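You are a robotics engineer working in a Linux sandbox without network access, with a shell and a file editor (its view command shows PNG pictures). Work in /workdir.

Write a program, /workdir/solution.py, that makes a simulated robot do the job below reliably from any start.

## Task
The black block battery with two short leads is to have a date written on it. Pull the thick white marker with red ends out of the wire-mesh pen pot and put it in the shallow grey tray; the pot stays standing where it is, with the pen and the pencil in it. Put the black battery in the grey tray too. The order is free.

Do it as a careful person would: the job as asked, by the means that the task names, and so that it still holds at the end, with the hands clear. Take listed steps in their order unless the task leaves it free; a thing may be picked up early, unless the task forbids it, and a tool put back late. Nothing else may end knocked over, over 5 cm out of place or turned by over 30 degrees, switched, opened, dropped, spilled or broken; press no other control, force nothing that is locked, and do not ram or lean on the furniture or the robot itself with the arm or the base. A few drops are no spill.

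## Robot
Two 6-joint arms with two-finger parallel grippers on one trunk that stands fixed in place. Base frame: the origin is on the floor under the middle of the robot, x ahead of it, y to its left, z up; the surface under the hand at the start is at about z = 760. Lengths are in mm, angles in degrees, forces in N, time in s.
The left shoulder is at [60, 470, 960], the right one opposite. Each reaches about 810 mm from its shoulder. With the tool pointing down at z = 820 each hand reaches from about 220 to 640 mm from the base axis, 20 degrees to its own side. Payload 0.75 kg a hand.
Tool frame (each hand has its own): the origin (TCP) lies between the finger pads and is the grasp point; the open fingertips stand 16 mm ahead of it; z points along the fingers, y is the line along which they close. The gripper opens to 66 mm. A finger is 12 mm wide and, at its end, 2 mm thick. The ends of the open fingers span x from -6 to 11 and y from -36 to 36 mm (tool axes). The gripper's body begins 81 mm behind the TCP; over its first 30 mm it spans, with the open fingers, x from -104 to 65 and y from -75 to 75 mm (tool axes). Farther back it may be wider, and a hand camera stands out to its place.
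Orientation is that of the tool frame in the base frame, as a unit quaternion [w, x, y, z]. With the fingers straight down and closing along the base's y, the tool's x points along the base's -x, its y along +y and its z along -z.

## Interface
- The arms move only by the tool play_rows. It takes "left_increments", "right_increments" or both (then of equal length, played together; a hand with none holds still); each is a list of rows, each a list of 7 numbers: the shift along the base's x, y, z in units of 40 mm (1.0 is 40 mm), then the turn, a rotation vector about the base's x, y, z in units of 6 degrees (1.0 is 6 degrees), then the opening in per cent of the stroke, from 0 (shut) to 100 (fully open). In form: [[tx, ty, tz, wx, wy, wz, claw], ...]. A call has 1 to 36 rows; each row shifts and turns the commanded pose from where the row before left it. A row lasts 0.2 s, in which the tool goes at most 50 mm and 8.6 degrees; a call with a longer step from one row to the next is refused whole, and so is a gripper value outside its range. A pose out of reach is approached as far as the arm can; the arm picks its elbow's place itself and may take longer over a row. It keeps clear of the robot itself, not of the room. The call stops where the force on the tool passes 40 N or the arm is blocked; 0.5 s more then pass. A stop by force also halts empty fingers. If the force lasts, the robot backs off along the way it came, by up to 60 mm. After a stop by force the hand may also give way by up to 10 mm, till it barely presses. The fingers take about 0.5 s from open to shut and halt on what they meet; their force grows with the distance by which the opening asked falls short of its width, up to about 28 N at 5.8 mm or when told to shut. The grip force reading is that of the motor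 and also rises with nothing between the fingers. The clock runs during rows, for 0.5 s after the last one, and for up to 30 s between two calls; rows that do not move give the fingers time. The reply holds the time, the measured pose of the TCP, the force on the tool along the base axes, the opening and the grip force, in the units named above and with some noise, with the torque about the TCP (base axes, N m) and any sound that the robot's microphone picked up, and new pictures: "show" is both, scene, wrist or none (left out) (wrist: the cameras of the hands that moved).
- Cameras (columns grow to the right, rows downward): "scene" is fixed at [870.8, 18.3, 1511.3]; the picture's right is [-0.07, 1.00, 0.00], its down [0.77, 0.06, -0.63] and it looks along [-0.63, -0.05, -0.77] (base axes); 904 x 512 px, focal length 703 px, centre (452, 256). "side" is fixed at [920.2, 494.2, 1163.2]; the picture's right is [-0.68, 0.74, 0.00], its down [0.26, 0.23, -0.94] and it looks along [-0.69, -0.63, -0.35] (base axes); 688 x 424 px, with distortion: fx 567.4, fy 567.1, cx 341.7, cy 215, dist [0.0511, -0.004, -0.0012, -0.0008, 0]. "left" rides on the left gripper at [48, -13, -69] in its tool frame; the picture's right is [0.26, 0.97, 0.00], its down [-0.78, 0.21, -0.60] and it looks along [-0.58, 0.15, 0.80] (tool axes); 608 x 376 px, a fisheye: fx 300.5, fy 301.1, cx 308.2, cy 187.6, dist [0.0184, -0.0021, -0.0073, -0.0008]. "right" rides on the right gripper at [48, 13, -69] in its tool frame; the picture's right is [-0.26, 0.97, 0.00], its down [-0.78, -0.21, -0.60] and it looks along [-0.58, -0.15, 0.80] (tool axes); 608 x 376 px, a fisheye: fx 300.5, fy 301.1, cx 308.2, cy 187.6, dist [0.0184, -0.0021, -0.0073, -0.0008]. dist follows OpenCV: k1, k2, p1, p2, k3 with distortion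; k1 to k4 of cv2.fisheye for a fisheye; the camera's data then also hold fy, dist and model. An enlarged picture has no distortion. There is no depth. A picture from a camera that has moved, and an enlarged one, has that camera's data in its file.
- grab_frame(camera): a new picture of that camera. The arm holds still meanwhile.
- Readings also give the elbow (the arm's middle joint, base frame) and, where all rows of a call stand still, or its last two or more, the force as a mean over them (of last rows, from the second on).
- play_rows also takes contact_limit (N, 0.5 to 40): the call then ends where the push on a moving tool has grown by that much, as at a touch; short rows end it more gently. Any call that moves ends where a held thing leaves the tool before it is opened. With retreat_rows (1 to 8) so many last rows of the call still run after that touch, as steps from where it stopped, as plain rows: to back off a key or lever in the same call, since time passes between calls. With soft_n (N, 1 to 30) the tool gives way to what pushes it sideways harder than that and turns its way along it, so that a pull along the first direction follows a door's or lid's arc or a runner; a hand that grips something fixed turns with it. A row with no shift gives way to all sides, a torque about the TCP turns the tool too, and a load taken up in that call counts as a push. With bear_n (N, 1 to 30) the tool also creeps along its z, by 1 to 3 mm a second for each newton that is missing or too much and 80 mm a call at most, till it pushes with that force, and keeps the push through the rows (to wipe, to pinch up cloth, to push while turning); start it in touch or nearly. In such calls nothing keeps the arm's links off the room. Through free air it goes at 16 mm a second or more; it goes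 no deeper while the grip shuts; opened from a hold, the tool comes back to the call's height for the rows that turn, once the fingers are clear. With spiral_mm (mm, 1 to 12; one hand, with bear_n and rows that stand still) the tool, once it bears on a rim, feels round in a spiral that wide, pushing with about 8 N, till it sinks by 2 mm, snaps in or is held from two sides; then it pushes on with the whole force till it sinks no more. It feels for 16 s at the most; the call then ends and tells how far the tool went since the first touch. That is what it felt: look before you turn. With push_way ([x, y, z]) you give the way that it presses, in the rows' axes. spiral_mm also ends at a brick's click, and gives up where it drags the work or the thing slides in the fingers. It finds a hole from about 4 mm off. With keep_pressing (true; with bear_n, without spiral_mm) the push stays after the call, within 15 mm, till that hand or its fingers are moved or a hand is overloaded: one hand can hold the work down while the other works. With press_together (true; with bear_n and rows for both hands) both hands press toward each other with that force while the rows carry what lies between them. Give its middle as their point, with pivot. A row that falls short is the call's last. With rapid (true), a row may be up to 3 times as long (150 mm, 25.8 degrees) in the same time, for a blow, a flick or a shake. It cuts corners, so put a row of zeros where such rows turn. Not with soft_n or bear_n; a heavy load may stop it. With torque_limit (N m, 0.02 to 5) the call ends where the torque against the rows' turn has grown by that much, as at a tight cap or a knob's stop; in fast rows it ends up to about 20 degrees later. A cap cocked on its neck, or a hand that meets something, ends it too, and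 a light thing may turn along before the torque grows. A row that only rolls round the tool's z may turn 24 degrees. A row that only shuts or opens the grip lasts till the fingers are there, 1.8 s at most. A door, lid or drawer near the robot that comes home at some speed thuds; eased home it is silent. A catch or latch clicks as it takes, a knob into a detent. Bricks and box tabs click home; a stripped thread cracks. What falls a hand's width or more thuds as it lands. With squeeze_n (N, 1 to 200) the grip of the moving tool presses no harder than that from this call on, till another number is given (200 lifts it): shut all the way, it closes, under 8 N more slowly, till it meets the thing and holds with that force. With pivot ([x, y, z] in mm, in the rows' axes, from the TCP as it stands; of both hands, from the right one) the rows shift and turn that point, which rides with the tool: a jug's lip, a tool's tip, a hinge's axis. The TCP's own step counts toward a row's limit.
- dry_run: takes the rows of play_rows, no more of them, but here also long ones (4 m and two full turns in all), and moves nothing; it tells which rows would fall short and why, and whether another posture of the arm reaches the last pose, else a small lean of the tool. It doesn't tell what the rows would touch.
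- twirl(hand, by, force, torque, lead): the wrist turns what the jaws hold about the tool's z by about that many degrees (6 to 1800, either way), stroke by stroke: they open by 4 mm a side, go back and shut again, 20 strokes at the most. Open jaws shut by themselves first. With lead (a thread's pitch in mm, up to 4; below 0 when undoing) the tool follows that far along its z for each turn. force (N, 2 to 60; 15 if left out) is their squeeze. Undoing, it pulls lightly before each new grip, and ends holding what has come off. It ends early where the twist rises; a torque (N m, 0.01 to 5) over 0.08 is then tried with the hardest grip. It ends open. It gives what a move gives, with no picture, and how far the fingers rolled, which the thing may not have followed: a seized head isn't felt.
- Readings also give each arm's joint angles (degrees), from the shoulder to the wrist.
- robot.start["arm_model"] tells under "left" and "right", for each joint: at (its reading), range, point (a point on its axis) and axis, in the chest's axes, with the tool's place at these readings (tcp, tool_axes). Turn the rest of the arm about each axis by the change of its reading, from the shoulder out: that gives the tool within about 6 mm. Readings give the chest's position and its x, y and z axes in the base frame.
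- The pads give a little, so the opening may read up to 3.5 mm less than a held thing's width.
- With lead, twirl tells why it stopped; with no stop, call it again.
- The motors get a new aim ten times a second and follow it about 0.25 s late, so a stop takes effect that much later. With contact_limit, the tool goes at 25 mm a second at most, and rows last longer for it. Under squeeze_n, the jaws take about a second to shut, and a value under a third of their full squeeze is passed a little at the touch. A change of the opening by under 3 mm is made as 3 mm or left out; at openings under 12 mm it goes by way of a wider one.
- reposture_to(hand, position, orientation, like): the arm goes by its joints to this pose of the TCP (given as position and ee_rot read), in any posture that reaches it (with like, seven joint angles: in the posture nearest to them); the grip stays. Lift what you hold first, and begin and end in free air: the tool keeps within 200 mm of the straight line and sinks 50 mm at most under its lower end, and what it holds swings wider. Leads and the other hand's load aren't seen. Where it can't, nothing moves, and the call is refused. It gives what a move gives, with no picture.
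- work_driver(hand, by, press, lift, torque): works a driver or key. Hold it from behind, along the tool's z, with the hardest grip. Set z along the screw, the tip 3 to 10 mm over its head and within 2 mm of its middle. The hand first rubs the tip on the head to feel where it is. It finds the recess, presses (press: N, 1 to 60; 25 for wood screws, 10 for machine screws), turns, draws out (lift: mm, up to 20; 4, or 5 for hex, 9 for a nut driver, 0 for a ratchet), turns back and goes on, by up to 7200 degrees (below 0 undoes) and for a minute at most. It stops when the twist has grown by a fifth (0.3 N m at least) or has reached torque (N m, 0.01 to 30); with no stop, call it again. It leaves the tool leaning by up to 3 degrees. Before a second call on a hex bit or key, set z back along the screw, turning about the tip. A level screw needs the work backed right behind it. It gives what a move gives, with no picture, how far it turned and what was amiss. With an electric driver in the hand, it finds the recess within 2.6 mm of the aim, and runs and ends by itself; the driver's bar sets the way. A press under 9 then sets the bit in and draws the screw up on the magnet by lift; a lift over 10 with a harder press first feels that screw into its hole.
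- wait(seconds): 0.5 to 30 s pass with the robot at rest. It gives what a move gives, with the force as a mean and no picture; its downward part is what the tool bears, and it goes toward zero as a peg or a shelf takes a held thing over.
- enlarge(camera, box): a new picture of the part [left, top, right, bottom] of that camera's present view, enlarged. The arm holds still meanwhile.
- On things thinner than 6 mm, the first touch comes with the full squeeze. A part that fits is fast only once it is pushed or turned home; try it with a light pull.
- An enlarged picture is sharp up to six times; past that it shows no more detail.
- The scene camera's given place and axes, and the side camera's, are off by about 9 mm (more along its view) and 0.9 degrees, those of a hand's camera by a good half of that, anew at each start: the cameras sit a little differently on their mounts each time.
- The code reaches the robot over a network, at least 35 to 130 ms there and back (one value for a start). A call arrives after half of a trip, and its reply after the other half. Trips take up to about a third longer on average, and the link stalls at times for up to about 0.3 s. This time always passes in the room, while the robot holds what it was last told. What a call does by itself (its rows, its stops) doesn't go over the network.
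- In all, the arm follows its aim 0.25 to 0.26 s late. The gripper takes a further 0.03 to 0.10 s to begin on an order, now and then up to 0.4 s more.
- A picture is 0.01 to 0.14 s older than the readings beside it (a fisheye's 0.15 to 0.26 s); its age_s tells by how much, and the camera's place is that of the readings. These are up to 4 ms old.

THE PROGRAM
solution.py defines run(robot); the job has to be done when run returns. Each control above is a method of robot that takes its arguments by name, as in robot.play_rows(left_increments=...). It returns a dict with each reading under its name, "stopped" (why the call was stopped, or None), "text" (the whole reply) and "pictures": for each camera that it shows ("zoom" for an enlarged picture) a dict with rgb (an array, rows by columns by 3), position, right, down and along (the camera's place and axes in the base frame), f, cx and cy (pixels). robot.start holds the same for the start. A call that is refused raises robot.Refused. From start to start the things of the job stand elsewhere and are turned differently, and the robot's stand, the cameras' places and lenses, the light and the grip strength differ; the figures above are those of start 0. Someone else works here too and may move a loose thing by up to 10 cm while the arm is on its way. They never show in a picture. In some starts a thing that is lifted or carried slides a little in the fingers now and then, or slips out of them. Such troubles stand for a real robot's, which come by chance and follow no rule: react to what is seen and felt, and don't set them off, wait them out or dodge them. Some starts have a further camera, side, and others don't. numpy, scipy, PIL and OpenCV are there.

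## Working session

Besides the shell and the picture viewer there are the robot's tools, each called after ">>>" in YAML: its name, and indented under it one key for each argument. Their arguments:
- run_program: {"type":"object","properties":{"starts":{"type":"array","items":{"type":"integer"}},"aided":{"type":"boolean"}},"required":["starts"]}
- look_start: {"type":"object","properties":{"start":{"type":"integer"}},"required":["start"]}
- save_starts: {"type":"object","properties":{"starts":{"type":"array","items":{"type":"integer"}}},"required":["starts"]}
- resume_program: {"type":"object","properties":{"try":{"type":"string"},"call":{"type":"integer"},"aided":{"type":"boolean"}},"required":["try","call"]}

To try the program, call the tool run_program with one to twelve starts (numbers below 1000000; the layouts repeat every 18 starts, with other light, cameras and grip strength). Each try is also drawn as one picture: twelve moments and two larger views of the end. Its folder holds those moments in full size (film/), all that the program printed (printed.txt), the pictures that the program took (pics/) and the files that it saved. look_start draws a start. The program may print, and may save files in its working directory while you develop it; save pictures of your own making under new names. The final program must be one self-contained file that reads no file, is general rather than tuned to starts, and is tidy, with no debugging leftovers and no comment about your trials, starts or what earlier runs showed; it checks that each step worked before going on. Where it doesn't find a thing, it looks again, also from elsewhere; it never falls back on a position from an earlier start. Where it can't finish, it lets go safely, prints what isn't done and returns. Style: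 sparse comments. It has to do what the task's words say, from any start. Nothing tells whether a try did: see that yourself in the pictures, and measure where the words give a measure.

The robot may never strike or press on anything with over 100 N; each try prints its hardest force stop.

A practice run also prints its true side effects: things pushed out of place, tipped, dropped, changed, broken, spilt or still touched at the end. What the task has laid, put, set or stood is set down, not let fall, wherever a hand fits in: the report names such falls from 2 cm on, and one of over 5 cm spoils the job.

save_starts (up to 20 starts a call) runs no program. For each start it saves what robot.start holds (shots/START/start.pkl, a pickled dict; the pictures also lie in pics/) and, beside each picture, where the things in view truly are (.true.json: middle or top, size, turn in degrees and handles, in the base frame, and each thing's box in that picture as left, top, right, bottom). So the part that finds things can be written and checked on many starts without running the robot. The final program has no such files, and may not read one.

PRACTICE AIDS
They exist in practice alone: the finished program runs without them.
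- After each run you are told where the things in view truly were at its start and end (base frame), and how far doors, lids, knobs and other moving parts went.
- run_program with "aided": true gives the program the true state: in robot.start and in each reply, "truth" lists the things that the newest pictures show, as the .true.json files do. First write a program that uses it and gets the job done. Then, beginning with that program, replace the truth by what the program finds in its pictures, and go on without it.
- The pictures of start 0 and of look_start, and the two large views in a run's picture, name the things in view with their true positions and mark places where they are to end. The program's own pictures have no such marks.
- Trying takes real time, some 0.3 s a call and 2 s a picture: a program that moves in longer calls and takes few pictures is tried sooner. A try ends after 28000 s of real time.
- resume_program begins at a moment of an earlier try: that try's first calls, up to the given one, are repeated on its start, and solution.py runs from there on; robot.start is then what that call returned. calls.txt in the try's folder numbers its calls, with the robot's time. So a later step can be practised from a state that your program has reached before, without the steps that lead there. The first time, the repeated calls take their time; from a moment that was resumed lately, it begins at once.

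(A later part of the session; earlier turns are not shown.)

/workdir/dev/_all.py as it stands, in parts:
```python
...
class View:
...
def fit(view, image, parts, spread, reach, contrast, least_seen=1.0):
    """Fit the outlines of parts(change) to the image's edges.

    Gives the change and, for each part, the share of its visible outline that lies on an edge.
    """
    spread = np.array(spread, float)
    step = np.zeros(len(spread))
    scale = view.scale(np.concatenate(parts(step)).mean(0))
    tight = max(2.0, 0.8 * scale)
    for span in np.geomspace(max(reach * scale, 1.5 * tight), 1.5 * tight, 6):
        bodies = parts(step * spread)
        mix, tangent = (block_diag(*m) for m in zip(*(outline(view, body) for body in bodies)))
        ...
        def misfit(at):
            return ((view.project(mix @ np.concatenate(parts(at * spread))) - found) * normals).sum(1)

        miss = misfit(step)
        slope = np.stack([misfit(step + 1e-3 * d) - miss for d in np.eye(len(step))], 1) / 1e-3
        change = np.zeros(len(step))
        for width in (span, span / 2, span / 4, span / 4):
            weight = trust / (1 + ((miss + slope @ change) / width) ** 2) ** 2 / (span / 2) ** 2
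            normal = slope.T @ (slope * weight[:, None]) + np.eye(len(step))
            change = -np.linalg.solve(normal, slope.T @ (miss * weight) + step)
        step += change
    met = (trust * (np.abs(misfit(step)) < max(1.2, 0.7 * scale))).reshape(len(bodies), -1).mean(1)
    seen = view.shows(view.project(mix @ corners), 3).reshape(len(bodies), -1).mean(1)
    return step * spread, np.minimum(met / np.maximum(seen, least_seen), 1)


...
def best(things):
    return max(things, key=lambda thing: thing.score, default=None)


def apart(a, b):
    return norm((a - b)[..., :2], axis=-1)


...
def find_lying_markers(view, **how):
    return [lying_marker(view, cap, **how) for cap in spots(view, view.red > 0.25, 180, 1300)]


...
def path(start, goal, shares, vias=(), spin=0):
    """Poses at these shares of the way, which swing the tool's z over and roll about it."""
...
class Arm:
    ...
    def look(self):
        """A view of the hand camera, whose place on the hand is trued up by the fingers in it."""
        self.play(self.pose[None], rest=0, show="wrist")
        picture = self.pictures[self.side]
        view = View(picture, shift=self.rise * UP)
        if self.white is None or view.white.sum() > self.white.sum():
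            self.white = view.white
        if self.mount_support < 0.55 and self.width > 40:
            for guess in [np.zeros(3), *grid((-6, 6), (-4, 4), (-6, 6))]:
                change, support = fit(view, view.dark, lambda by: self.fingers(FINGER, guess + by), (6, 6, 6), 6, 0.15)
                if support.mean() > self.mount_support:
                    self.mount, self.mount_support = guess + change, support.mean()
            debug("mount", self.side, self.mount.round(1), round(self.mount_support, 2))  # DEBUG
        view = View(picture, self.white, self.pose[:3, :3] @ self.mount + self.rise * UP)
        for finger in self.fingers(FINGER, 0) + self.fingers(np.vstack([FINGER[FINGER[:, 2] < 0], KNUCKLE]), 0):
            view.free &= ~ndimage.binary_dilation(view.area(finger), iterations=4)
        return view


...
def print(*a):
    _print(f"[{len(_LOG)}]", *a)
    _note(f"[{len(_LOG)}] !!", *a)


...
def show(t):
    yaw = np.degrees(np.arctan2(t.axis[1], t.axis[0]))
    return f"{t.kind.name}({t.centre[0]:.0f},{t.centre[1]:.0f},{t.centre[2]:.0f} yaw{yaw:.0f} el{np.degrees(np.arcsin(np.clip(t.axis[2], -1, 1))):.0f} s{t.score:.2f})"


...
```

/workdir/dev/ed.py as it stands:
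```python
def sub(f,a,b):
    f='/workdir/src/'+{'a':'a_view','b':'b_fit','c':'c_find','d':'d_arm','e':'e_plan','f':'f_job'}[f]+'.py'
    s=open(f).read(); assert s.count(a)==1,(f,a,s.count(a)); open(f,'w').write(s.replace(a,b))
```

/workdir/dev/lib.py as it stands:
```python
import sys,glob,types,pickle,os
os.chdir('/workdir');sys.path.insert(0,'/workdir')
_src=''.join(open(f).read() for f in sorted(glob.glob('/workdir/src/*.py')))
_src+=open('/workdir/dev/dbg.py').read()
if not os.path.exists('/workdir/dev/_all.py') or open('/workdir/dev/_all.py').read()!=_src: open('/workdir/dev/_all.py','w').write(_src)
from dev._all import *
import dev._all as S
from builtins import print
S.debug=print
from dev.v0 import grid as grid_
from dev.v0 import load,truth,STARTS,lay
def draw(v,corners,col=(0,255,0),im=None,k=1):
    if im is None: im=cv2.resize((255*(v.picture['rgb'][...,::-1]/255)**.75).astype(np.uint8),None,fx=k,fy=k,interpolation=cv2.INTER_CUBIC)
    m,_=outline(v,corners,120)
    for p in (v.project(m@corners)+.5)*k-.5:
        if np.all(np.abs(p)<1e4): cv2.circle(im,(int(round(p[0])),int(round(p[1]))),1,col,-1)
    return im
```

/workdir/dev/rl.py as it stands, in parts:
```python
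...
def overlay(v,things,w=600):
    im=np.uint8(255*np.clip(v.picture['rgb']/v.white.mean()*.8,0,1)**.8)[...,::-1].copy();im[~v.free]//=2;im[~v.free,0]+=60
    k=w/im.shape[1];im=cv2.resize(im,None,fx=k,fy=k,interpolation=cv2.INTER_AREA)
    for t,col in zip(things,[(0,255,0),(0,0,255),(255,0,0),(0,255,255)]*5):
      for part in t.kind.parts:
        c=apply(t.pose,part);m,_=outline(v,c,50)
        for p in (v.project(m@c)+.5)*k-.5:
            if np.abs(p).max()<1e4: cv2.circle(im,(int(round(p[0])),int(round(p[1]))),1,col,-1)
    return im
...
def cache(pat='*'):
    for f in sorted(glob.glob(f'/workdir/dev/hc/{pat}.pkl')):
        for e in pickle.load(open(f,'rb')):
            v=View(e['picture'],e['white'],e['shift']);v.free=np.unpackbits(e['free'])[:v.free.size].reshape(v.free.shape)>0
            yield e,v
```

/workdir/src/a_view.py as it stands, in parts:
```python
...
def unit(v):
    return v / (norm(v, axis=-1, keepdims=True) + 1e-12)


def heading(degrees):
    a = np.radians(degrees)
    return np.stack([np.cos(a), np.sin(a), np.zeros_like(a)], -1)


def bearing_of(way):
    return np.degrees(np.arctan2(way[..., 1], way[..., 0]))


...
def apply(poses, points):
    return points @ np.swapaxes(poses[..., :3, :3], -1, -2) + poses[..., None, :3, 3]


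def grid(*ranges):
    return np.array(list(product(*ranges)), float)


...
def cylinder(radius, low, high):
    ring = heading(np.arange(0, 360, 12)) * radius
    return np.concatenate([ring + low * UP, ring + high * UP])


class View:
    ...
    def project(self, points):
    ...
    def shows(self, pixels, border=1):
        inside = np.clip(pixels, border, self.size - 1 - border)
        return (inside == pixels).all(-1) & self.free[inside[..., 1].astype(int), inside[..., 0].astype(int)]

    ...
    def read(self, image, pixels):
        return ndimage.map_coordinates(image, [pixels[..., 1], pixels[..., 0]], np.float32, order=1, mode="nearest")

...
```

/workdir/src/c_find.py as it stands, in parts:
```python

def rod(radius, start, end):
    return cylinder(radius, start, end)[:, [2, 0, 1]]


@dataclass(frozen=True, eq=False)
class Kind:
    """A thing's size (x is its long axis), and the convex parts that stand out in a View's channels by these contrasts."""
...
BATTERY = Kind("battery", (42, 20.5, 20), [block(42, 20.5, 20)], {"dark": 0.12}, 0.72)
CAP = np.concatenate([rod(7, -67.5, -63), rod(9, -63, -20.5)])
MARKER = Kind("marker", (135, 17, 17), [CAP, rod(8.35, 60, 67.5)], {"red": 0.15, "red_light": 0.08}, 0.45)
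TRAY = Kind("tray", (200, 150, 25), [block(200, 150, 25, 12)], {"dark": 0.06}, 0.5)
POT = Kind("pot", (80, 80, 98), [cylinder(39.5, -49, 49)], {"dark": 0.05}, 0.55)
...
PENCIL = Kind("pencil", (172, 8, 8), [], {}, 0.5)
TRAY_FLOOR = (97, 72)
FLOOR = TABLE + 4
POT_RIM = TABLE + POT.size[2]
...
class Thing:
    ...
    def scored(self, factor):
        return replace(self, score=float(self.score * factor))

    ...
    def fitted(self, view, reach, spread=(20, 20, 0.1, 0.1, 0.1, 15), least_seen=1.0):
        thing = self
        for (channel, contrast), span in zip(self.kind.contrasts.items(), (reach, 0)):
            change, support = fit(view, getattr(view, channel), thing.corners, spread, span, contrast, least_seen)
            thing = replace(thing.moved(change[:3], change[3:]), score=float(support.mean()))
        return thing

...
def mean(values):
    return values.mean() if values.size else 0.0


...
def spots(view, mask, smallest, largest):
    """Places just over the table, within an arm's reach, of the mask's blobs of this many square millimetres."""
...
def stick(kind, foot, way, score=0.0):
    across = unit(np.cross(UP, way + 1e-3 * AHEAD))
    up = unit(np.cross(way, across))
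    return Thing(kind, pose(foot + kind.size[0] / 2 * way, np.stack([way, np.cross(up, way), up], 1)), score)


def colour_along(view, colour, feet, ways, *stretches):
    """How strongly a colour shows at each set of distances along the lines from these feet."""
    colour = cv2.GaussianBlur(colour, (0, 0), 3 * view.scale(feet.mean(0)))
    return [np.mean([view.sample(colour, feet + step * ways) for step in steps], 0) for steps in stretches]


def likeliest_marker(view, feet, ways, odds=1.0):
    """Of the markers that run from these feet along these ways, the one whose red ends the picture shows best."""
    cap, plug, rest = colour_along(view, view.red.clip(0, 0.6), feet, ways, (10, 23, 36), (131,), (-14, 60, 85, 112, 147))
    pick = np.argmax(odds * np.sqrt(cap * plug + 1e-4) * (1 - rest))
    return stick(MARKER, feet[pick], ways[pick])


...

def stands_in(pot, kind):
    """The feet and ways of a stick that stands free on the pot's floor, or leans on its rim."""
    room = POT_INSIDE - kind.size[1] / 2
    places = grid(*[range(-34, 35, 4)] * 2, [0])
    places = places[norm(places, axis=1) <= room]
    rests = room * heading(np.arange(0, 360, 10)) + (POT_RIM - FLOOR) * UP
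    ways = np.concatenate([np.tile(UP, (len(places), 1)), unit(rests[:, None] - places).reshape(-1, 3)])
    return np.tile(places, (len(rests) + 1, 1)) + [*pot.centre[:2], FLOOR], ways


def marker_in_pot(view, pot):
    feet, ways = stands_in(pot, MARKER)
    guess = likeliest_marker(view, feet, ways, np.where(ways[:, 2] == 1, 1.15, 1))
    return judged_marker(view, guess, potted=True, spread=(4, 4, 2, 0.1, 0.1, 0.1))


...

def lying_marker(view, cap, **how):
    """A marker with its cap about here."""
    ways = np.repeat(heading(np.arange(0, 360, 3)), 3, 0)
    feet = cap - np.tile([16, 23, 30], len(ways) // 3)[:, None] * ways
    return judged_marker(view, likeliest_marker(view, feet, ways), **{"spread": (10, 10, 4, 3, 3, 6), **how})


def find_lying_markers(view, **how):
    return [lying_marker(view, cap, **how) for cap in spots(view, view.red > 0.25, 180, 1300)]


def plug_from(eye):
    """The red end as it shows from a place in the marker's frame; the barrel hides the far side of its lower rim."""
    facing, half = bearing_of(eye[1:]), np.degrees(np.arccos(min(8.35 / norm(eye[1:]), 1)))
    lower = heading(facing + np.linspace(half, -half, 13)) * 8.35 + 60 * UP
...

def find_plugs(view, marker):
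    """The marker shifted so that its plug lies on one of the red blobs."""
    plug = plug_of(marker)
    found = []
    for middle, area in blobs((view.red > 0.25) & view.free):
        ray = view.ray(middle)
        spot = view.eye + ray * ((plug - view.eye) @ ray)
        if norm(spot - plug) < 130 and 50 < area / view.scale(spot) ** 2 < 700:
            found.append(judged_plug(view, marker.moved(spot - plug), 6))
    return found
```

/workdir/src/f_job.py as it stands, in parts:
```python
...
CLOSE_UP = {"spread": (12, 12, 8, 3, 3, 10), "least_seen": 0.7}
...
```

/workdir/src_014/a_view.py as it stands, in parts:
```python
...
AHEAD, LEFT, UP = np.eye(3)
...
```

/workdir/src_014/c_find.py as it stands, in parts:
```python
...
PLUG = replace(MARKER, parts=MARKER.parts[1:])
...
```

View /workdir/v/sh.png

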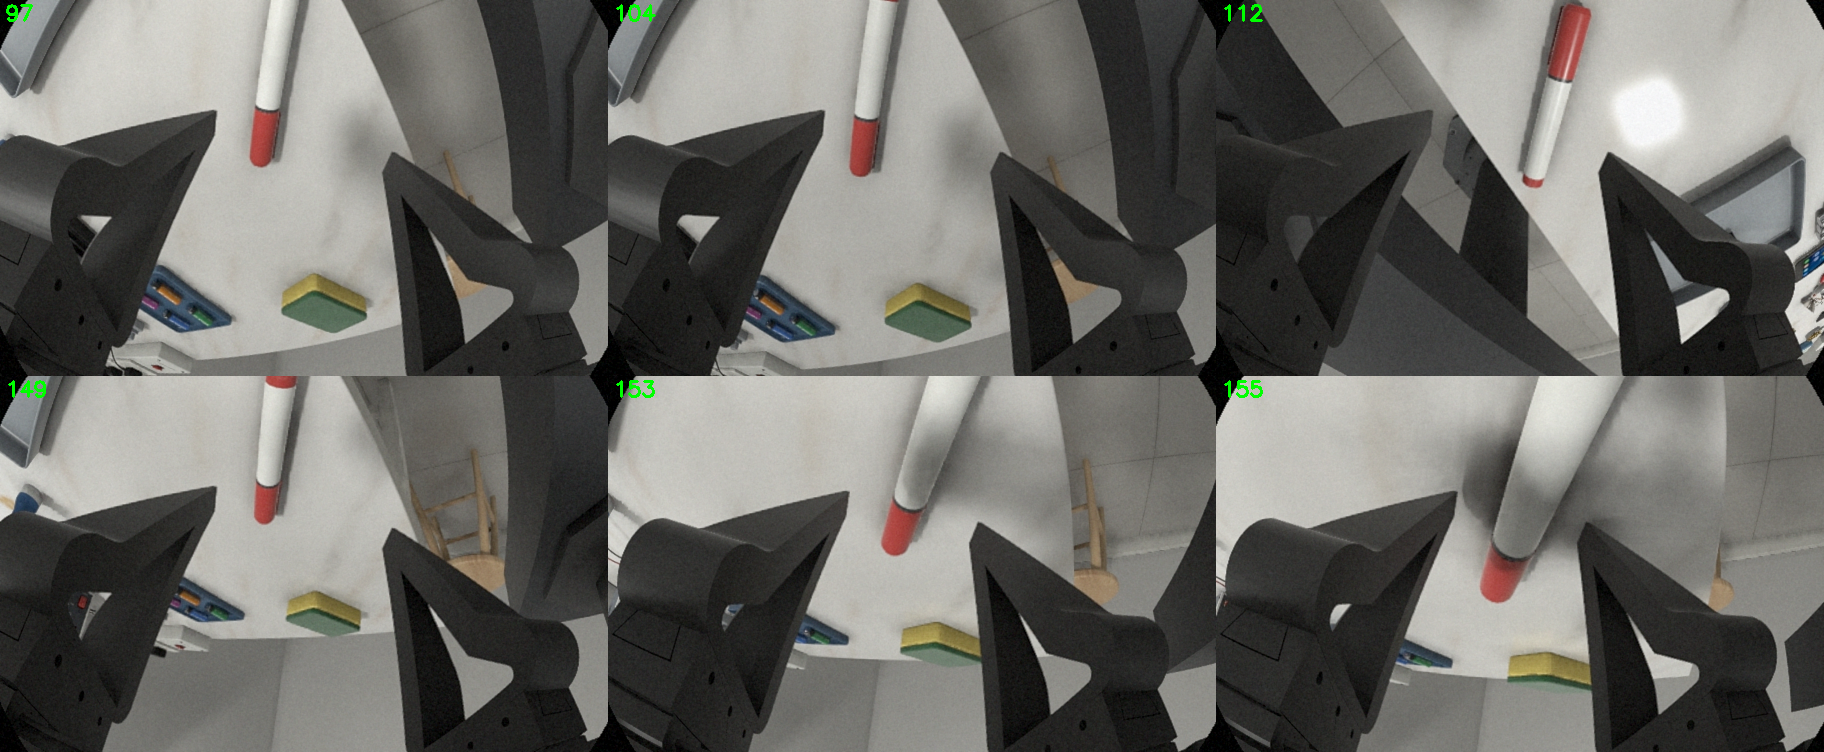

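```bash
cd /workdir/dev && cat > e10.py <<'EOF'
from rl import *
from multiprocessing import Pool
cv2.setNumThreads(1)
def job(f):
    out=[]
    for e,v in cache(os.path.basename(f)[:-4]):
        T=e['T']['marker pen']
        if not T or T['centre'][2]>800 or e['width']<30: continue
        c=np.array(T['centre'])
        if not v.shows(v.project(c[None]))[0] and not (e['what'] or '').startswith(('seek','track')): continue
        if norm(c-v.eye)>420: continue
        r=find_lying_markers(v,**CLOSE_UP)
        g=best([x for x in r if apart(x.centre,c)<45]);b=best([x for x in r if apart(x.centre,c)>=45])
        out.append((e['d'],e['k'],e['what'],round(norm(c-v.eye)),g and round(g.score,2),b and round(b.score,2),g and (g.centre-c).round(),g and show(g),T.get('yaw'),T.get('tilt')))
    return out
if __name__=='__main__':
    for o in sum(Pool(2).map(job,sorted(glob.glob('dev/hc/*.pkl'))),[]): print(*o)
EOF
OMP_NUM_THREADS=1 timeout 570 python e10.py | cut -c1-170
```

```text
010_start0 100 seen None 309 None 0.01 None None 17.0 144
010_start0 104 seen None 404 0.77 None [ 3.  6. -5.] marker(439,210,768 yaw-162 el-1 s0.77) 17.0 144
016_start205 120 seen None 392 None 0.05 None None 0.0 126
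016_start205 122 seen None 360 0.88 0.07 [ 5. 10. -8.] marker(425,218,766 yaw-179 el-1 s0.88) 0.0 126
016_start205 142 seek battery 264 0.0 None [-2. 25. -2.] marker(418,233,772 yaw157 el-1 s0.00) 0.0 126
016_start205 156 seen None 382 None 0.0 None None 0.0 126
016_start205 158 seen None 358 0.87 0.03 [ 4. 10. -8.] marker(424,218,766 yaw-179 el-0 s0.87) 0.0 126
016_start205 182 seen None 325 None 0.0 None None 0.0 126
016_start205 184 seen None 355 0.68 0.0 [  3.   9. -10.] marker(423,217,764 yaw-179 el1 s0.68) 0.0 126
016_start205 196 seek battery 179 None None None None 0.0 126
016_start205 210 seen None 366 None 0.0 None None 0.0 126
016_start205 212 seen None 353 0.87 0.01 [  5.   9. -10.] marker(425,217,764 yaw-179 el-1 s0.87) 0.0 126
016_start205 231 seen None 304 None 0.0 None None 0.0 126
016_start205 235 seen None 404 None 0.0 None None 0.0 126
016_start205 237 seen None 361 0.88 0.07 [ 5. 11. -8.] marker(425,219,766 yaw-179 el-1 s0.88) 0.0 126
016_start205 249 seek battery 169 None None None None 0.0 126
016_start205 263 seen None 367 None 0.0 None None 0.0 126
016_start205 265 seen None 353 0.89 0.06 [  5.   9. -11.] marker(425,217,763 yaw-179 el-1 s0.89) 0.0 126
016_start206 131 seen None 370 None None None None 133.0 108
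016_start206 133 seen None 366 0.8 0.0 [ -9.   3. -19.] marker(388,165,755 yaw-44 el-0 s0.80) 133.0 108
016_start206 138 seek battery 391 None 0.0 None None 133.0 108
016_start206 141 track battery 355 None None None None 133.0 108
016_start206 143 track battery 342 None None None None 133.0 108
016_start206 145 track battery 343 None None None None 133.0 108
016_start206 166 seek battery 251 0.79 0.0 [-14.  18.  -3.] marker(383,180,771 yaw-50 el4 s0.79) 133.0 108
016_start206 169 track battery 207 0.5 None [-6. 22. -7.] marker(391,184,767 yaw-46 el-0 s0.50) 133.0 108
016_start206 172 track battery 174 None 0.0 None None 133.0 108
017_start212 96 seek marker 193 0.59 None [-3. -7.  0.] marker(242,102,768 yaw-70 el-1 s0.59) 108.0 36
017_start212 99 track marker 135 0.05 None [ -2. -10.  -6.] marker(243,99,762 yaw-70 el-1 s0.05) 108.0 36
017_start212 101 track marker 98 0.71 None [-5. -1. -4.] marker(240,108,764 yaw-71 el3 s0.71) 108.0 36
018_start216 97 seek marker 208 None 0.0 None None 50.0 162
018_start216 104 seek marker 204 0.0 0.0 [ 7.  6. -4.] marker(333,392,764 yaw-129 el0 s0.00) 50.0 162
018_start216 112 seek marker 208 0.0 None [ 0. -1.  5.] marker(326,385,773 yaw-131 el8 s0.00) 50.0 162
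018_start216 121 seek marker 210 0.0 0.0 [-0. -1.  5.] marker(326,385,773 yaw-131 el8 s0.00) 50.0 162
018_start216 149 seek marker 205 0.58 0.0 [ 1.  4. -2.] marker(327,390,766 yaw-129 el0 s0.58) 50.0 162
018_start216 153 track marker 139 None 0.0 None None 50.0 162
018_start216 155 track marker 97 None 0.0 None None 50.0 162
018_start216 185 seek marker 202 0.7 None [ 2.  6. -4.] marker(328,392,764 yaw-129 el-1 s0.70) 50.0 162
018_start216 189 track marker 140 None 0.0 None None 50.0 162
018_start216 191 track marker 97 None 0.0 None None 50.0 162
018_start216 221 seek marker 203 None 0.0 None None 50.0 162
018_start216 248 seek marker 204 None 0.0 None None 50.0 162
018_start217 89 seen None 317 None 0.0 None None -16.0 56
018_start217 95 seen None 380 0.0 0.0 [  8.  -2. -16.] marker(488,249,768 yaw-18 el-3 s0.00) -16.0 56
018_start217 101 seek marker 197 0.64 None [0. 2. 2.] marker(480,253,786 yaw161 el-0 s0.64) -16.0 56
018_start217 105 track marker 147 0.0 0.0 [ 37.  18. -12.] marker(517,269,772 yaw118 el-0 s0.00) -16.0 56
018_start217 107 track marker 112 0.0 None [ 39.  19. -14.] marker(519,270,770 yaw118 el0 s0.00) -16.0 56
018_start218 64 seek marker 216 0.69 0.05 [ 10. -15.  -1.] marker(599,19,767 yaw4 el4 s0.69) -177.0 36
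018_start218 68 track marker 145 0.54 0.04 [ -8. -13.   9.] marker(581,21,777 yaw2 el0 s0.54) -177.0 36
018_start218 99 seek marker 212 0.7 0.06 [ 10. -15.  -1.] marker(599,19,767 yaw4 el4 s0.70) -177.0 36
018_start218 102 track marker 148 0.52 0.0 [ -7. -13.   8.] marker(582,21,776 yaw2 el0 s0.52) -177.0 36
018_start218 116 seek marker 211 0.7 0.0 [ 11. -14.  -2.] marker(600,20,766 yaw4 el4 s0.70) -177.0 36
018_start218 120 track marker 144 0.46 0.07 [ -2. -13.   8.] marker(587,21,776 yaw2 el-1 s0.46) -177.0 36
018_start218 134 seek marker 212 0.71 0.06 [ -3. -16.   4.] marker(586,18,772 yaw3 el3 s0.71) -177.0 36
018_start218 137 track marker 143 0.72 0.08 [ -5. -13.   4.] marker(584,21,772 yaw3 el2 s0.72) -177.0 36
018_start218 168 seek marker 210 0.68 0.0 [ 10. -15.  -1.] marker(599,19,767 yaw4 el4 s0.68) -177.0 36
018_start218 171 track marker 148 0.49 0.0 [ -2. -13.   8.] marker(587,21,776 yaw2 el-1 s0.49) -177.0 36
018_start218 201 seek marker 213 0.71 0.02 [ 10. -14.  -1.] marker(599,20,767 yaw4 el4 s0.71) -177.0 36
018_start218 204 track marker 148 0.56 0.0 [ -7. -13.   8.] marker(582,21,776 yaw2 el0 s0.56) -177.0 36
018_start218 234 seek marker 211 0.71 0.05 [ 11. -15.  -2.] marker(600,19,766 yaw4 el4 s0.71) -177.0 36
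018_start218 236 seek marker 210 0.68 0.06 [ -1. -17.   0.] marker(588,17,768 yaw4 el5 s0.68) -177.0 36
018_start218 239 track marker 146 0.26 0.02 [ -2. -11.  15.] marker(587,23,783 yaw-1 el-0 s0.26) -177.0 36
018_start218 241 track marker 120 0.29 0.08 [-2. -8. 12.] marker(587,26,780 yaw2 el-2 s0.29) -177.0 36
018_start219 86 seek marker 190 0.79 0.03 [ 6.  1. -8.] marker(483,49,762 yaw45 el6 s0.79) -135.0 72
018_start219 93 seek marker 194 0.0 0.01 [12.  7. -9.] marker(489,55,761 yaw45 el4 s0.00) -135.0 72
018_start219 96 track marker 132 0.04 0.03 [  6.   6. -13.] marker(483,54,757 yaw44 el2 s0.04) -135.0 72
018_start219 98 track marker 102 0.0 None [  9.  10. -10.] marker(486,58,760 yaw44 el2 s0.00) -135.0 72
```

```bash
cd /workdir/dev && cat > t8.py <<'EOF'
from rl import *
want=[('018_start216',[97,104,112,153,221]),('018_start217',[95,101,105,107]),('018_start219',[93,96]),('017_start212',[99])]
ims=[]
for d,ks in want:
    for e,v in cache(d):
        if e['k'] in ks:
            r=sorted(find_lying_markers(v,**CLOSE_UP),key=lambda t:-t.score)[:2]
            im=overlay(v,r,480);cv2.putText(im,f"{d[-3:]}:{e['k']} "+' '.join(f'{t.score:.2f}' for t in r),(5,290),0,.6,(0,255,0),2);ims.append(im)
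            print(d,e['k'],*map(show,r))
while len(ims)%4: ims.append(ims[0]*0)
cv2.imwrite('v/t.png',np.vstack([np.hstack(ims[i:i+4]) for i in range(0,len(ims),4)]))
EOF
OMP_NUM_THREADS=1 python t8.py
```

```text
018_start216 97 marker(309,441,770 yaw154 el-0 s0.00) marker(541,554,767 yaw-177 el1 s0.00)
018_start216 104 marker(333,392,764 yaw-129 el0 s0.00) marker(551,560,770 yaw180 el-0 s0.00)
018_start216 112 marker(326,385,773 yaw-131 el8 s0.00)
018_start216 153 marker(306,437,768 yaw168 el-0 s0.00)
018_start216 221 marker(354,458,765 yaw90 el1 s0.00)
018_start217 95 marker(488,249,768 yaw-18 el-3 s0.00) marker(597,212,774 yaw-19 el5 s0.00)
018_start217 101 marker(480,253,786 yaw161 el-0 s0.64)
018_start217 105 marker(517,269,772 yaw118 el-0 s0.00) marker(732,604,773 yaw5 el-1 s0.00)
018_start217 107 marker(519,270,770 yaw118 el0 s0.00)
018_start219 93 marker(715,-165,770 yaw-46 el-3 s0.01) marker(489,55,761 yaw45 el4 s0.00)
018_start219 96 marker(483,54,757 yaw44 el2 s0.04) marker(673,-148,764 yaw-81 el-1 s0.03)
017_start212 99 marker(243,99,762 yaw-70 el-1 s0.05)
```

View /workdir/v/t.png

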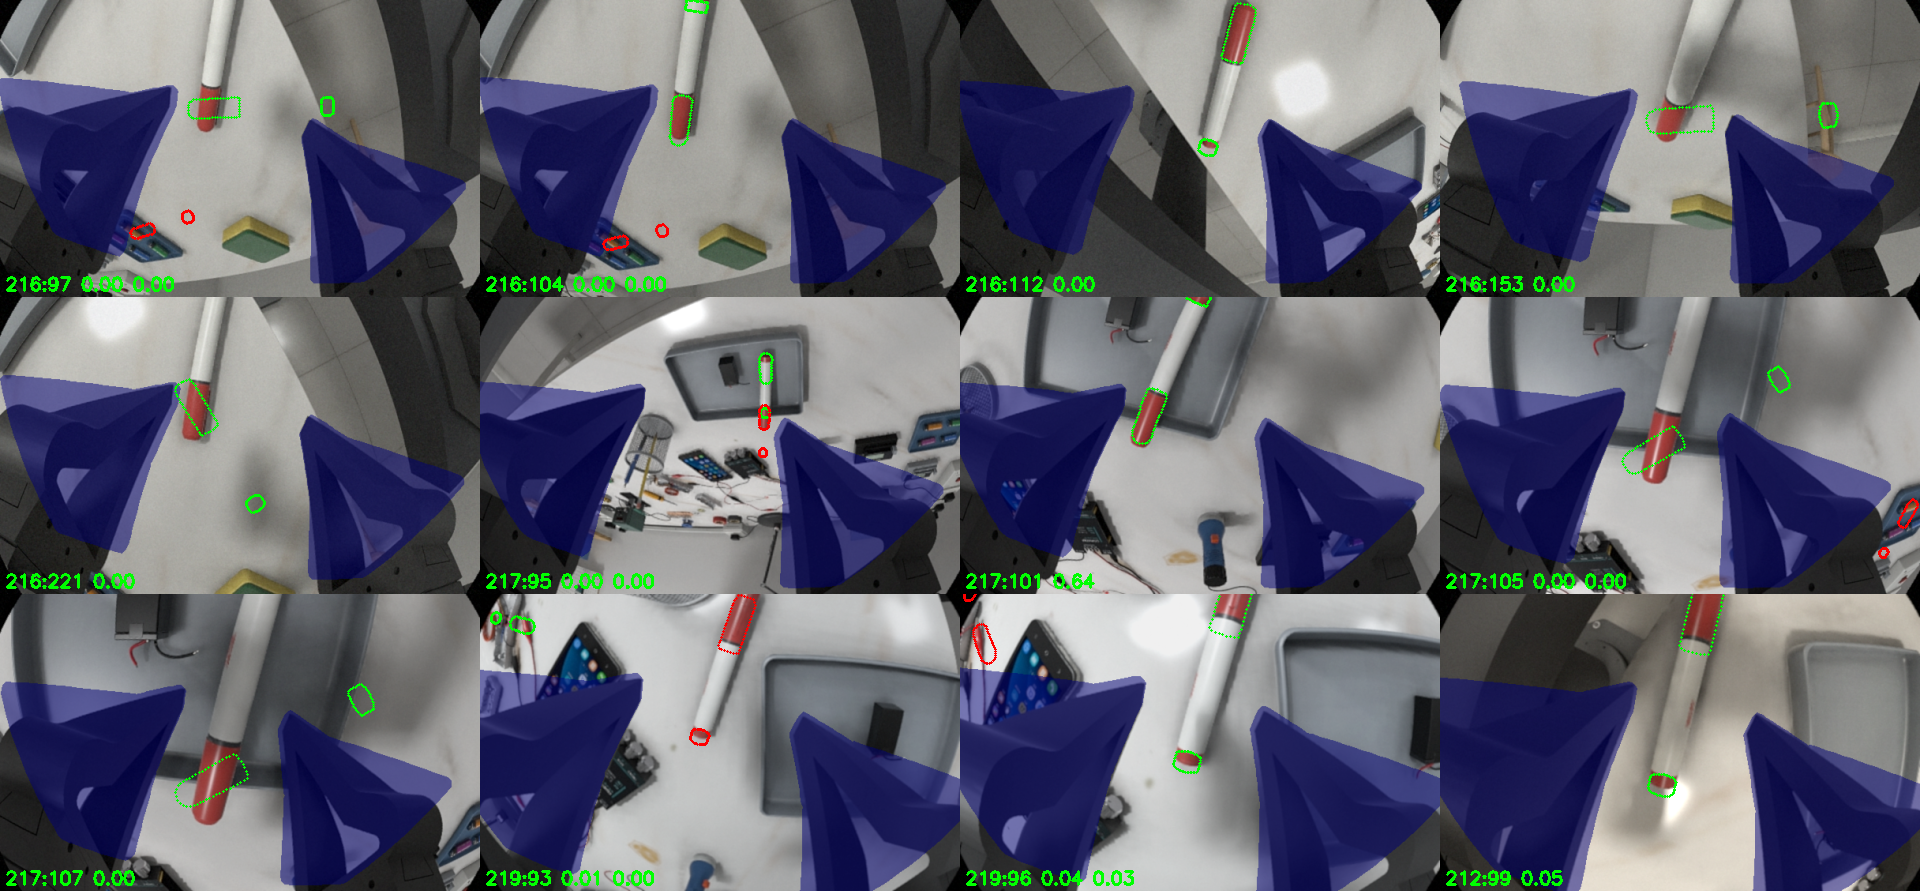

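```bash
cd /workdir/dev && cp -r ../src ../src_018 && cat > e_.py <<'EOF'
from ed import sub
sub('b','''    Gives the change and, for each part, the share of its visible outline that lies on an edge.''','''    Gives the change and the share of the visible outline that lies on an edge.''')
sub('b','''    met = (trust * (np.abs(misfit(step)) < max(1.2, 0.7 * scale))).reshape(len(bodies), -1).mean(1)
    seen = view.shows(view.project(mix @ corners), 3).reshape(len(bodies), -1).mean(1)
    return step * spread, np.minimum(met / np.maximum(seen, least_seen), 1)''','''    met = (trust * (np.abs(misfit(step)) < max(1.2, 0.7 * scale))).mean()
    seen = view.shows(view.project(mix @ corners), 3).mean()
    return step * spread, float(min(met / max(seen, least_seen), 1))''')
sub('c','score=float(support.mean()))','score=support)')
sub('d','''                if support.mean() > self.mount_support:
                    self.mount, self.mount_support = guess + change, support.mean()''','''                if support > self.mount_support:
                    self.mount, self.mount_support = guess + change, support''')
sub('c','''def rod(radius, start, end):
    return cylinder(radius, start, end)[:, [2, 0, 1]]


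''','')
sub('c','''CAP = np.concatenate([rod(7, -67.5, -63), rod(9, -63, -20.5)])
MARKER = Kind("marker", (135, 17, 17), [CAP, rod(8.35, 60, 67.5)], {"red": 0.15, "red_light": 0.08}, 0.45)
''','''MARKER = Kind("marker", (135, 17, 17), [], {"red": 0.15, "red_light": 0.08}, 0.45)
''')
sub('c','''TRAY_FLOOR = (97, 72)
''','''CAP, PLUG = (9, -20.5, -66), (8.35, 60, 67.5)  # the marker's red ends: radius, inner and outer rim
TRAY_FLOOR = (97, 72)
''')
s=open('/workdir/src/c_find.py').read()
i=s.index('def likeliest_marker');j=s.index('def stands_in')
s=s[:i]+'''def likeliest_marker(view, feet, ways, odds):
    """Of the markers that run from these feet along these ways, the one whose red ends the picture shows best."""
    near = feet + 7 * unit(np.cross(np.cross(ways, view.eye - feet), ways))
    cap, plug, rest = colour_along(view, view.red.clip(0, 0.6), near, ways, range(5, 45, 9), (131,), (-14, 60, 85, 112, 147))
    plug[~view.shows(view.project(near + 131 * ways))] = 0.1
    pick = np.argmax(odds * cap * np.sqrt(plug + 1e-3) * (1 - rest))
    return stick(MARKER, feet[pick], ways[pick])


def tinted(view, tint, marker, start, end, unseen=1.0):
    """The share of a stretch of the marker's near side that has a tint."""
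    side = unit(np.cross(marker.axis, view.eye - marker.centre))
    flank = grid(np.linspace(start, end, 6), (-4, 0, 4), [7.5]) @ [marker.axis, side, np.cross(side, marker.axis)]
    pixels = view.project(marker.centre + flank)
    pixels = pixels[view.shows(pixels)].round().astype(int)
    return tint[pixels[:, 1], pixels[:, 0]].mean() if len(pixels) else unseen


def red_end(eye, radius, inner, outer):
    """Its outline as it shows from a place in the marker's frame; the barrel hides the far side of the inner rim."""
    facing, half = bearing_of(eye[1:]), np.degrees(np.arccos(min(radius / norm(eye[1:]), 1)))
    first = heading(facing + np.linspace(half, -half, 13)) * radius + inner * UP
    second = heading(facing + np.linspace(-half, half - 360 * (eye[0] / outer > 1), 13)) * radius + outer * UP
    return np.vstack([first, second, first[0]])[::int(np.sign(outer)), [2, 0, 1]]


def fitted_ends(view, marker, ends, *args, **how):
    eye = apply(inv(marker.pose), view.eye[None])[0]
    shown = replace(marker, kind=replace(MARKER, parts=[red_end(eye, *end) for end in ends]))
    return replace(shown.fitted(view, *args, **how), kind=MARKER)


def judged_plug(view, marker, reach, spread=(12, 12, 12, 0.1, 0.1, 0.1)):
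    marker = fitted_ends(view, marker, [PLUG], reach, spread, 0.7)
    return marker.scored(tinted(view, view.red > 0.25, marker, 62, 66, 0))


def judged_marker(view, marker, reach=5, **how):
    marker = fitted_ends(view, marker, [CAP, PLUG], reach, **how)
    red = (view.red > 0.25) & (view.yellow < 0.2)
    white = (view.level > 0.4) & (np.ptp(view.tone, axis=2) < 0.25 * view.level)
    return marker.scored(np.prod([tinted(view, tint, marker, *stretch)
                                  for tint, stretch in ((red, (-60, -26)), (white, (-10, 52)), (red, (62, 66)))]))


'''+s[j:]
open('/workdir/src/c_find.py','w').write(s)
sub('c','''    guess = likeliest_marker(view, feet, ways, np.where(ways[:, 2] == 1, 1.15, 1))
    return judged_marker(view, guess, potted=True, spread=(4, 4, 2, 0.1, 0.1, 0.1))''','''    guess = likeliest_marker(view, feet, ways, np.where(ways[:, 2] == 1, 1.15, 1))
    marker = judged_plug(view, guess, 4, (4, 4, 2, 0.1, 0.1, 0.1))
    return marker.scored(min(1.0, 0.3 + tinted(view, view.red > 0.12, marker, -55, -26)))''')
s=open('/workdir/src/c_find.py').read()
i=s.index('def lying_marker');j=s.index('def find_plugs')
s=s[:i]+'''def lying_marker(view, cap, **how):
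    """A marker with its cap about here; one end may lie up on something."""
    yaw, slope, rise, back = grid(range(0, 360, 3), (0, -0.17, 0.17), (0, -12, 12), (16, 23, 30)).T
    ways, sight = unit(heading(yaw) + slope[:, None] * UP), cap - view.eye
    feet = cap + (rise - 108 * np.minimum(slope, 0))[:, None] * sight / sight[2] - back[:, None] * ways
    guess = likeliest_marker(view, feet, ways, 0.85 ** (slope != 0) * 0.93 ** (rise != 0))
    return judged_marker(view, guess, **{"spread": (10, 10, 4, 3, 3, 6), **how})


def find_lying_markers(view, **how):
    return [lying_marker(view, cap, **how) for cap in spots(view, view.red > 0.25, 180, 1300)]


'''+s[j:]
open('/workdir/src/c_find.py','w').write(s)
EOF
python e_.py && python - <<'EOF'
s=open('/workdir/dev/rl.py').read()
s=s.replace("      for part in t.kind.parts:","      for part in t.kind.parts or ([red_end(apply(inv(t.pose),v.eye[None])[0],*e) for e in (CAP,PLUG)] if t.kind is MARKER else []):")
open('/workdir/dev/rl.py','w').write(s)
EOF
OMP_NUM_THREADS=1 python t8.py;  OMP_NUM_THREADS=1 timeout 500 python e10.py | cut -c1-170 | grep -v battery
```

```text
018_start216 97 marker(328,386,764 yaw-130 el1 s0.68) marker(590,502,771 yaw-101 el3 s0.03)
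018_start216 104 marker(329,386,763 yaw-129 el0 s0.75) marker(578,508,768 yaw-115 el2 s0.00)
018_start216 112 marker(327,385,770 yaw-129 el-0 s0.88)
018_start216 153 marker(330,394,763 yaw-129 el0 s0.62)
018_start216 221 marker(329,383,767 yaw-130 el0 s0.67)
018_start217 95 marker(489,247,781 yaw161 el-12 s0.95) marker(489,247,778 yaw-18 el3 s0.00)
018_start217 101 marker(481,253,781 yaw161 el-4 s0.90)
018_start217 105 marker(481,253,785 yaw161 el-3 s0.60) marker(689,647,763 yaw81 el-3 s0.00)
018_start217 107 marker(488,227,768 yaw-174 el1 s0.08)
018_start219 93 marker(483,49,762 yaw45 el6 s0.97) marker(721,-158,777 yaw136 el-6 s0.07)
018_start219 96 marker(659,-57,767 yaw92 el-0 s0.13) marker(471,-21,759 yaw-73 el-0 s0.02)
017_start212 99 marker(241,104,763 yaw-70 el1 s0.96)
010_start0 100 seen None 309 0.69 0.11 [-1.  0.  2.] marker(435,204,775 yaw-162 el0 s0.69) 17.0 144
010_start0 104 seen None 404 0.96 None [ 3.  6. -5.] marker(439,210,768 yaw-162 el-0 s0.96) 17.0 144
016_start205 120 seen None 392 None 0.18 None None 0.0 126
016_start205 122 seen None 360 0.96 0.0 [ 6. 10. -9.] marker(426,218,765 yaw-179 el-1 s0.96) 0.0 126
016_start205 156 seen None 382 0.65 None [ 1. 13.  3.] marker(421,221,777 yaw-179 el-1 s0.65) 0.0 126
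016_start205 158 seen None 358 0.95 0.02 [ 4. 10. -9.] marker(424,218,765 yaw-179 el0 s0.95) 0.0 126
016_start205 182 seen None 325 0.68 0.04 [-2.  9.  2.] marker(418,217,776 yaw-178 el-0 s0.68) 0.0 126
016_start205 184 seen None 355 0.94 0.0 [  3.   8. -11.] marker(423,216,763 yaw-179 el1 s0.94) 0.0 126
016_start205 210 seen None 366 0.66 0.0 [-1. 11.  4.] marker(419,219,778 yaw-178 el-1 s0.66) 0.0 126
016_start205 212 seen None 353 0.95 0.0 [  5.   9. -11.] marker(425,217,763 yaw-179 el-1 s0.95) 0.0 126
016_start205 231 seen None 304 0.68 0.12 [ 0.  9. -2.] marker(420,217,772 yaw-178 el-0 s0.68) 0.0 126
016_start205 235 seen None 404 None 0.25 None None 0.0 126
016_start205 237 seen None 361 0.96 0.09 [ 6. 11. -9.] marker(426,219,765 yaw-179 el-0 s0.96) 0.0 126
016_start205 263 seen None 367 0.65 0.0 [-1. 11.  3.] marker(419,219,777 yaw-178 el-1 s0.65) 0.0 126
016_start205 265 seen None 353 0.95 0.08 [  5.   9. -12.] marker(425,217,762 yaw-179 el-1 s0.95) 0.0 126
016_start206 131 seen None 370 None None None None 133.0 108
016_start206 133 seen None 366 0.89 0.0 [-10.   4. -17.] marker(387,166,757 yaw-44 el-1 s0.89) 133.0 108
017_start212 96 seek marker 193 0.73 None [-3. -7. -1.] marker(242,102,767 yaw-70 el-1 s0.73) 108.0 36
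017_start212 99 track marker 135 0.96 None [-4. -5. -5.] marker(241,104,763 yaw-70 el1 s0.96) 108.0 36
017_start212 101 track marker 98 0.9 None [-4. -3. -6.] marker(241,106,762 yaw-70 el2 s0.90) 108.0 36
018_start216 97 seek marker 208 0.68 0.03 [ 2.  0. -4.] marker(328,386,764 yaw-130 el1 s0.68) 50.0 162
018_start216 104 seek marker 204 0.75 0.0 [ 3.  0. -5.] marker(329,386,763 yaw-129 el0 s0.75) 50.0 162
018_start216 112 seek marker 208 0.88 None [ 1. -1.  2.] marker(327,385,770 yaw-129 el-0 s0.88) 50.0 162
018_start216 121 seek marker 210 0.88 0.22 [ 1. -1.  2.] marker(327,385,770 yaw-129 el-0 s0.88) 50.0 162
018_start216 149 seek marker 205 0.85 0.0 [ 1.  4. -3.] marker(327,390,765 yaw-129 el0 s0.85) 50.0 162
018_start216 153 track marker 139 0.62 None [ 4.  8. -5.] marker(330,394,763 yaw-129 el0 s0.62) 50.0 162
018_start216 155 track marker 97 0.52 None [ 4.  6. -2.] marker(330,392,766 yaw-129 el0 s0.52) 50.0 162
018_start216 185 seek marker 202 0.87 None [ 2.  5. -3.] marker(328,391,765 yaw-129 el0 s0.87) 50.0 162
018_start216 189 track marker 140 0.62 None [ 4.  8. -5.] marker(330,394,763 yaw-129 el0 s0.62) 50.0 162
018_start216 191 track marker 97 0.51 None [ 4.  6. -2.] marker(330,392,766 yaw-129 el0 s0.51) 50.0 162
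018_start216 221 seek marker 203 0.67 None [ 3. -3. -1.] marker(329,383,767 yaw-130 el0 s0.67) 50.0 162
018_start216 248 seek marker 204 0.69 None [ 3. -3. -0.] marker(329,383,768 yaw-130 el-0 s0.69) 50.0 162
018_start217 89 seen None 317 0.59 0.17 [12.  1. -6.] marker(492,252,778 yaw162 el-3 s0.59) -16.0 56
018_start217 95 seen None 380 0.95 0.0 [ 9. -4. -3.] marker(489,247,781 yaw161 el-12 s0.95) -16.0 56
018_start217 101 seek marker 197 0.9 None [ 1.  2. -3.] marker(481,253,781 yaw161 el-4 s0.90) -16.0 56
018_start217 105 track marker 147 0.6 0.0 [1. 2. 1.] marker(481,253,785 yaw161 el-3 s0.60) -16.0 56
018_start217 107 track marker 112 0.08 None [  8. -24. -16.] marker(488,227,768 yaw-174 el1 s0.08) -16.0 56
018_start218 64 seek marker 216 0.86 0.03 [ 11. -15.  -2.] marker(600,19,766 yaw4 el4 s0.86) -177.0 36
018_start218 68 track marker 145 None 0.44 None None -177.0 36
018_start218 99 seek marker 212 0.88 0.05 [ 12. -15.  -2.] marker(601,19,766 yaw4 el4 s0.88) -177.0 36
018_start218 102 track marker 148 None 0.48 None None -177.0 36
018_start218 116 seek marker 211 0.88 0.06 [ 12. -14.  -3.] marker(601,20,765 yaw4 el4 s0.88) -177.0 36
018_start218 120 track marker 144 None 0.41 None None -177.0 36
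018_start218 134 seek marker 212 0.83 0.11 [ -4. -14.   8.] marker(585,20,776 yaw2 el1 s0.83) -177.0 36
018_start218 137 track marker 143 0.83 0.11 [ -5. -14.   2.] marker(584,20,770 yaw4 el4 s0.83) -177.0 36
018_start218 168 seek marker 210 0.86 0.03 [ 12. -15.  -2.] marker(601,19,766 yaw4 el4 s0.86) -177.0 36
018_start218 171 track marker 148 None 0.44 None None -177.0 36
018_start218 201 seek marker 213 0.86 0.03 [ 11. -14.  -2.] marker(600,20,766 yaw4 el4 s0.86) -177.0 36
018_start218 204 track marker 148 None 0.48 None None -177.0 36
018_start218 234 seek marker 211 0.77 0.12 [-13. -10.  17.] marker(576,24,785 yaw2 el-1 s0.77) -177.0 36
018_start218 236 seek marker 210 0.76 0.12 [ -4. -14.   8.] marker(585,20,776 yaw3 el1 s0.76) -177.0 36
018_start218 239 track marker 146 0.51 0.09 [ -7. -15.   5.] marker(582,19,773 yaw-0 el0 s0.51) -177.0 36
018_start218 241 track marker 120 None 0.08 None None -177.0 36
018_start219 86 seek marker 190 0.96 0.16 [ 6.  2. -8.] marker(483,50,762 yaw45 el6 s0.96) -135.0 72
018_start219 93 seek marker 194 0.97 0.07 [ 6.  1. -8.] marker(483,49,762 yaw45 el6 s0.97) -135.0 72
018_start219 96 track marker 132 None 0.13 None None -135.0 72
018_start219 98 track marker 102 0.82 None [-0.  1. -9.] marker(477,49,761 yaw45 el4 s0.82) -135.0 72
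```

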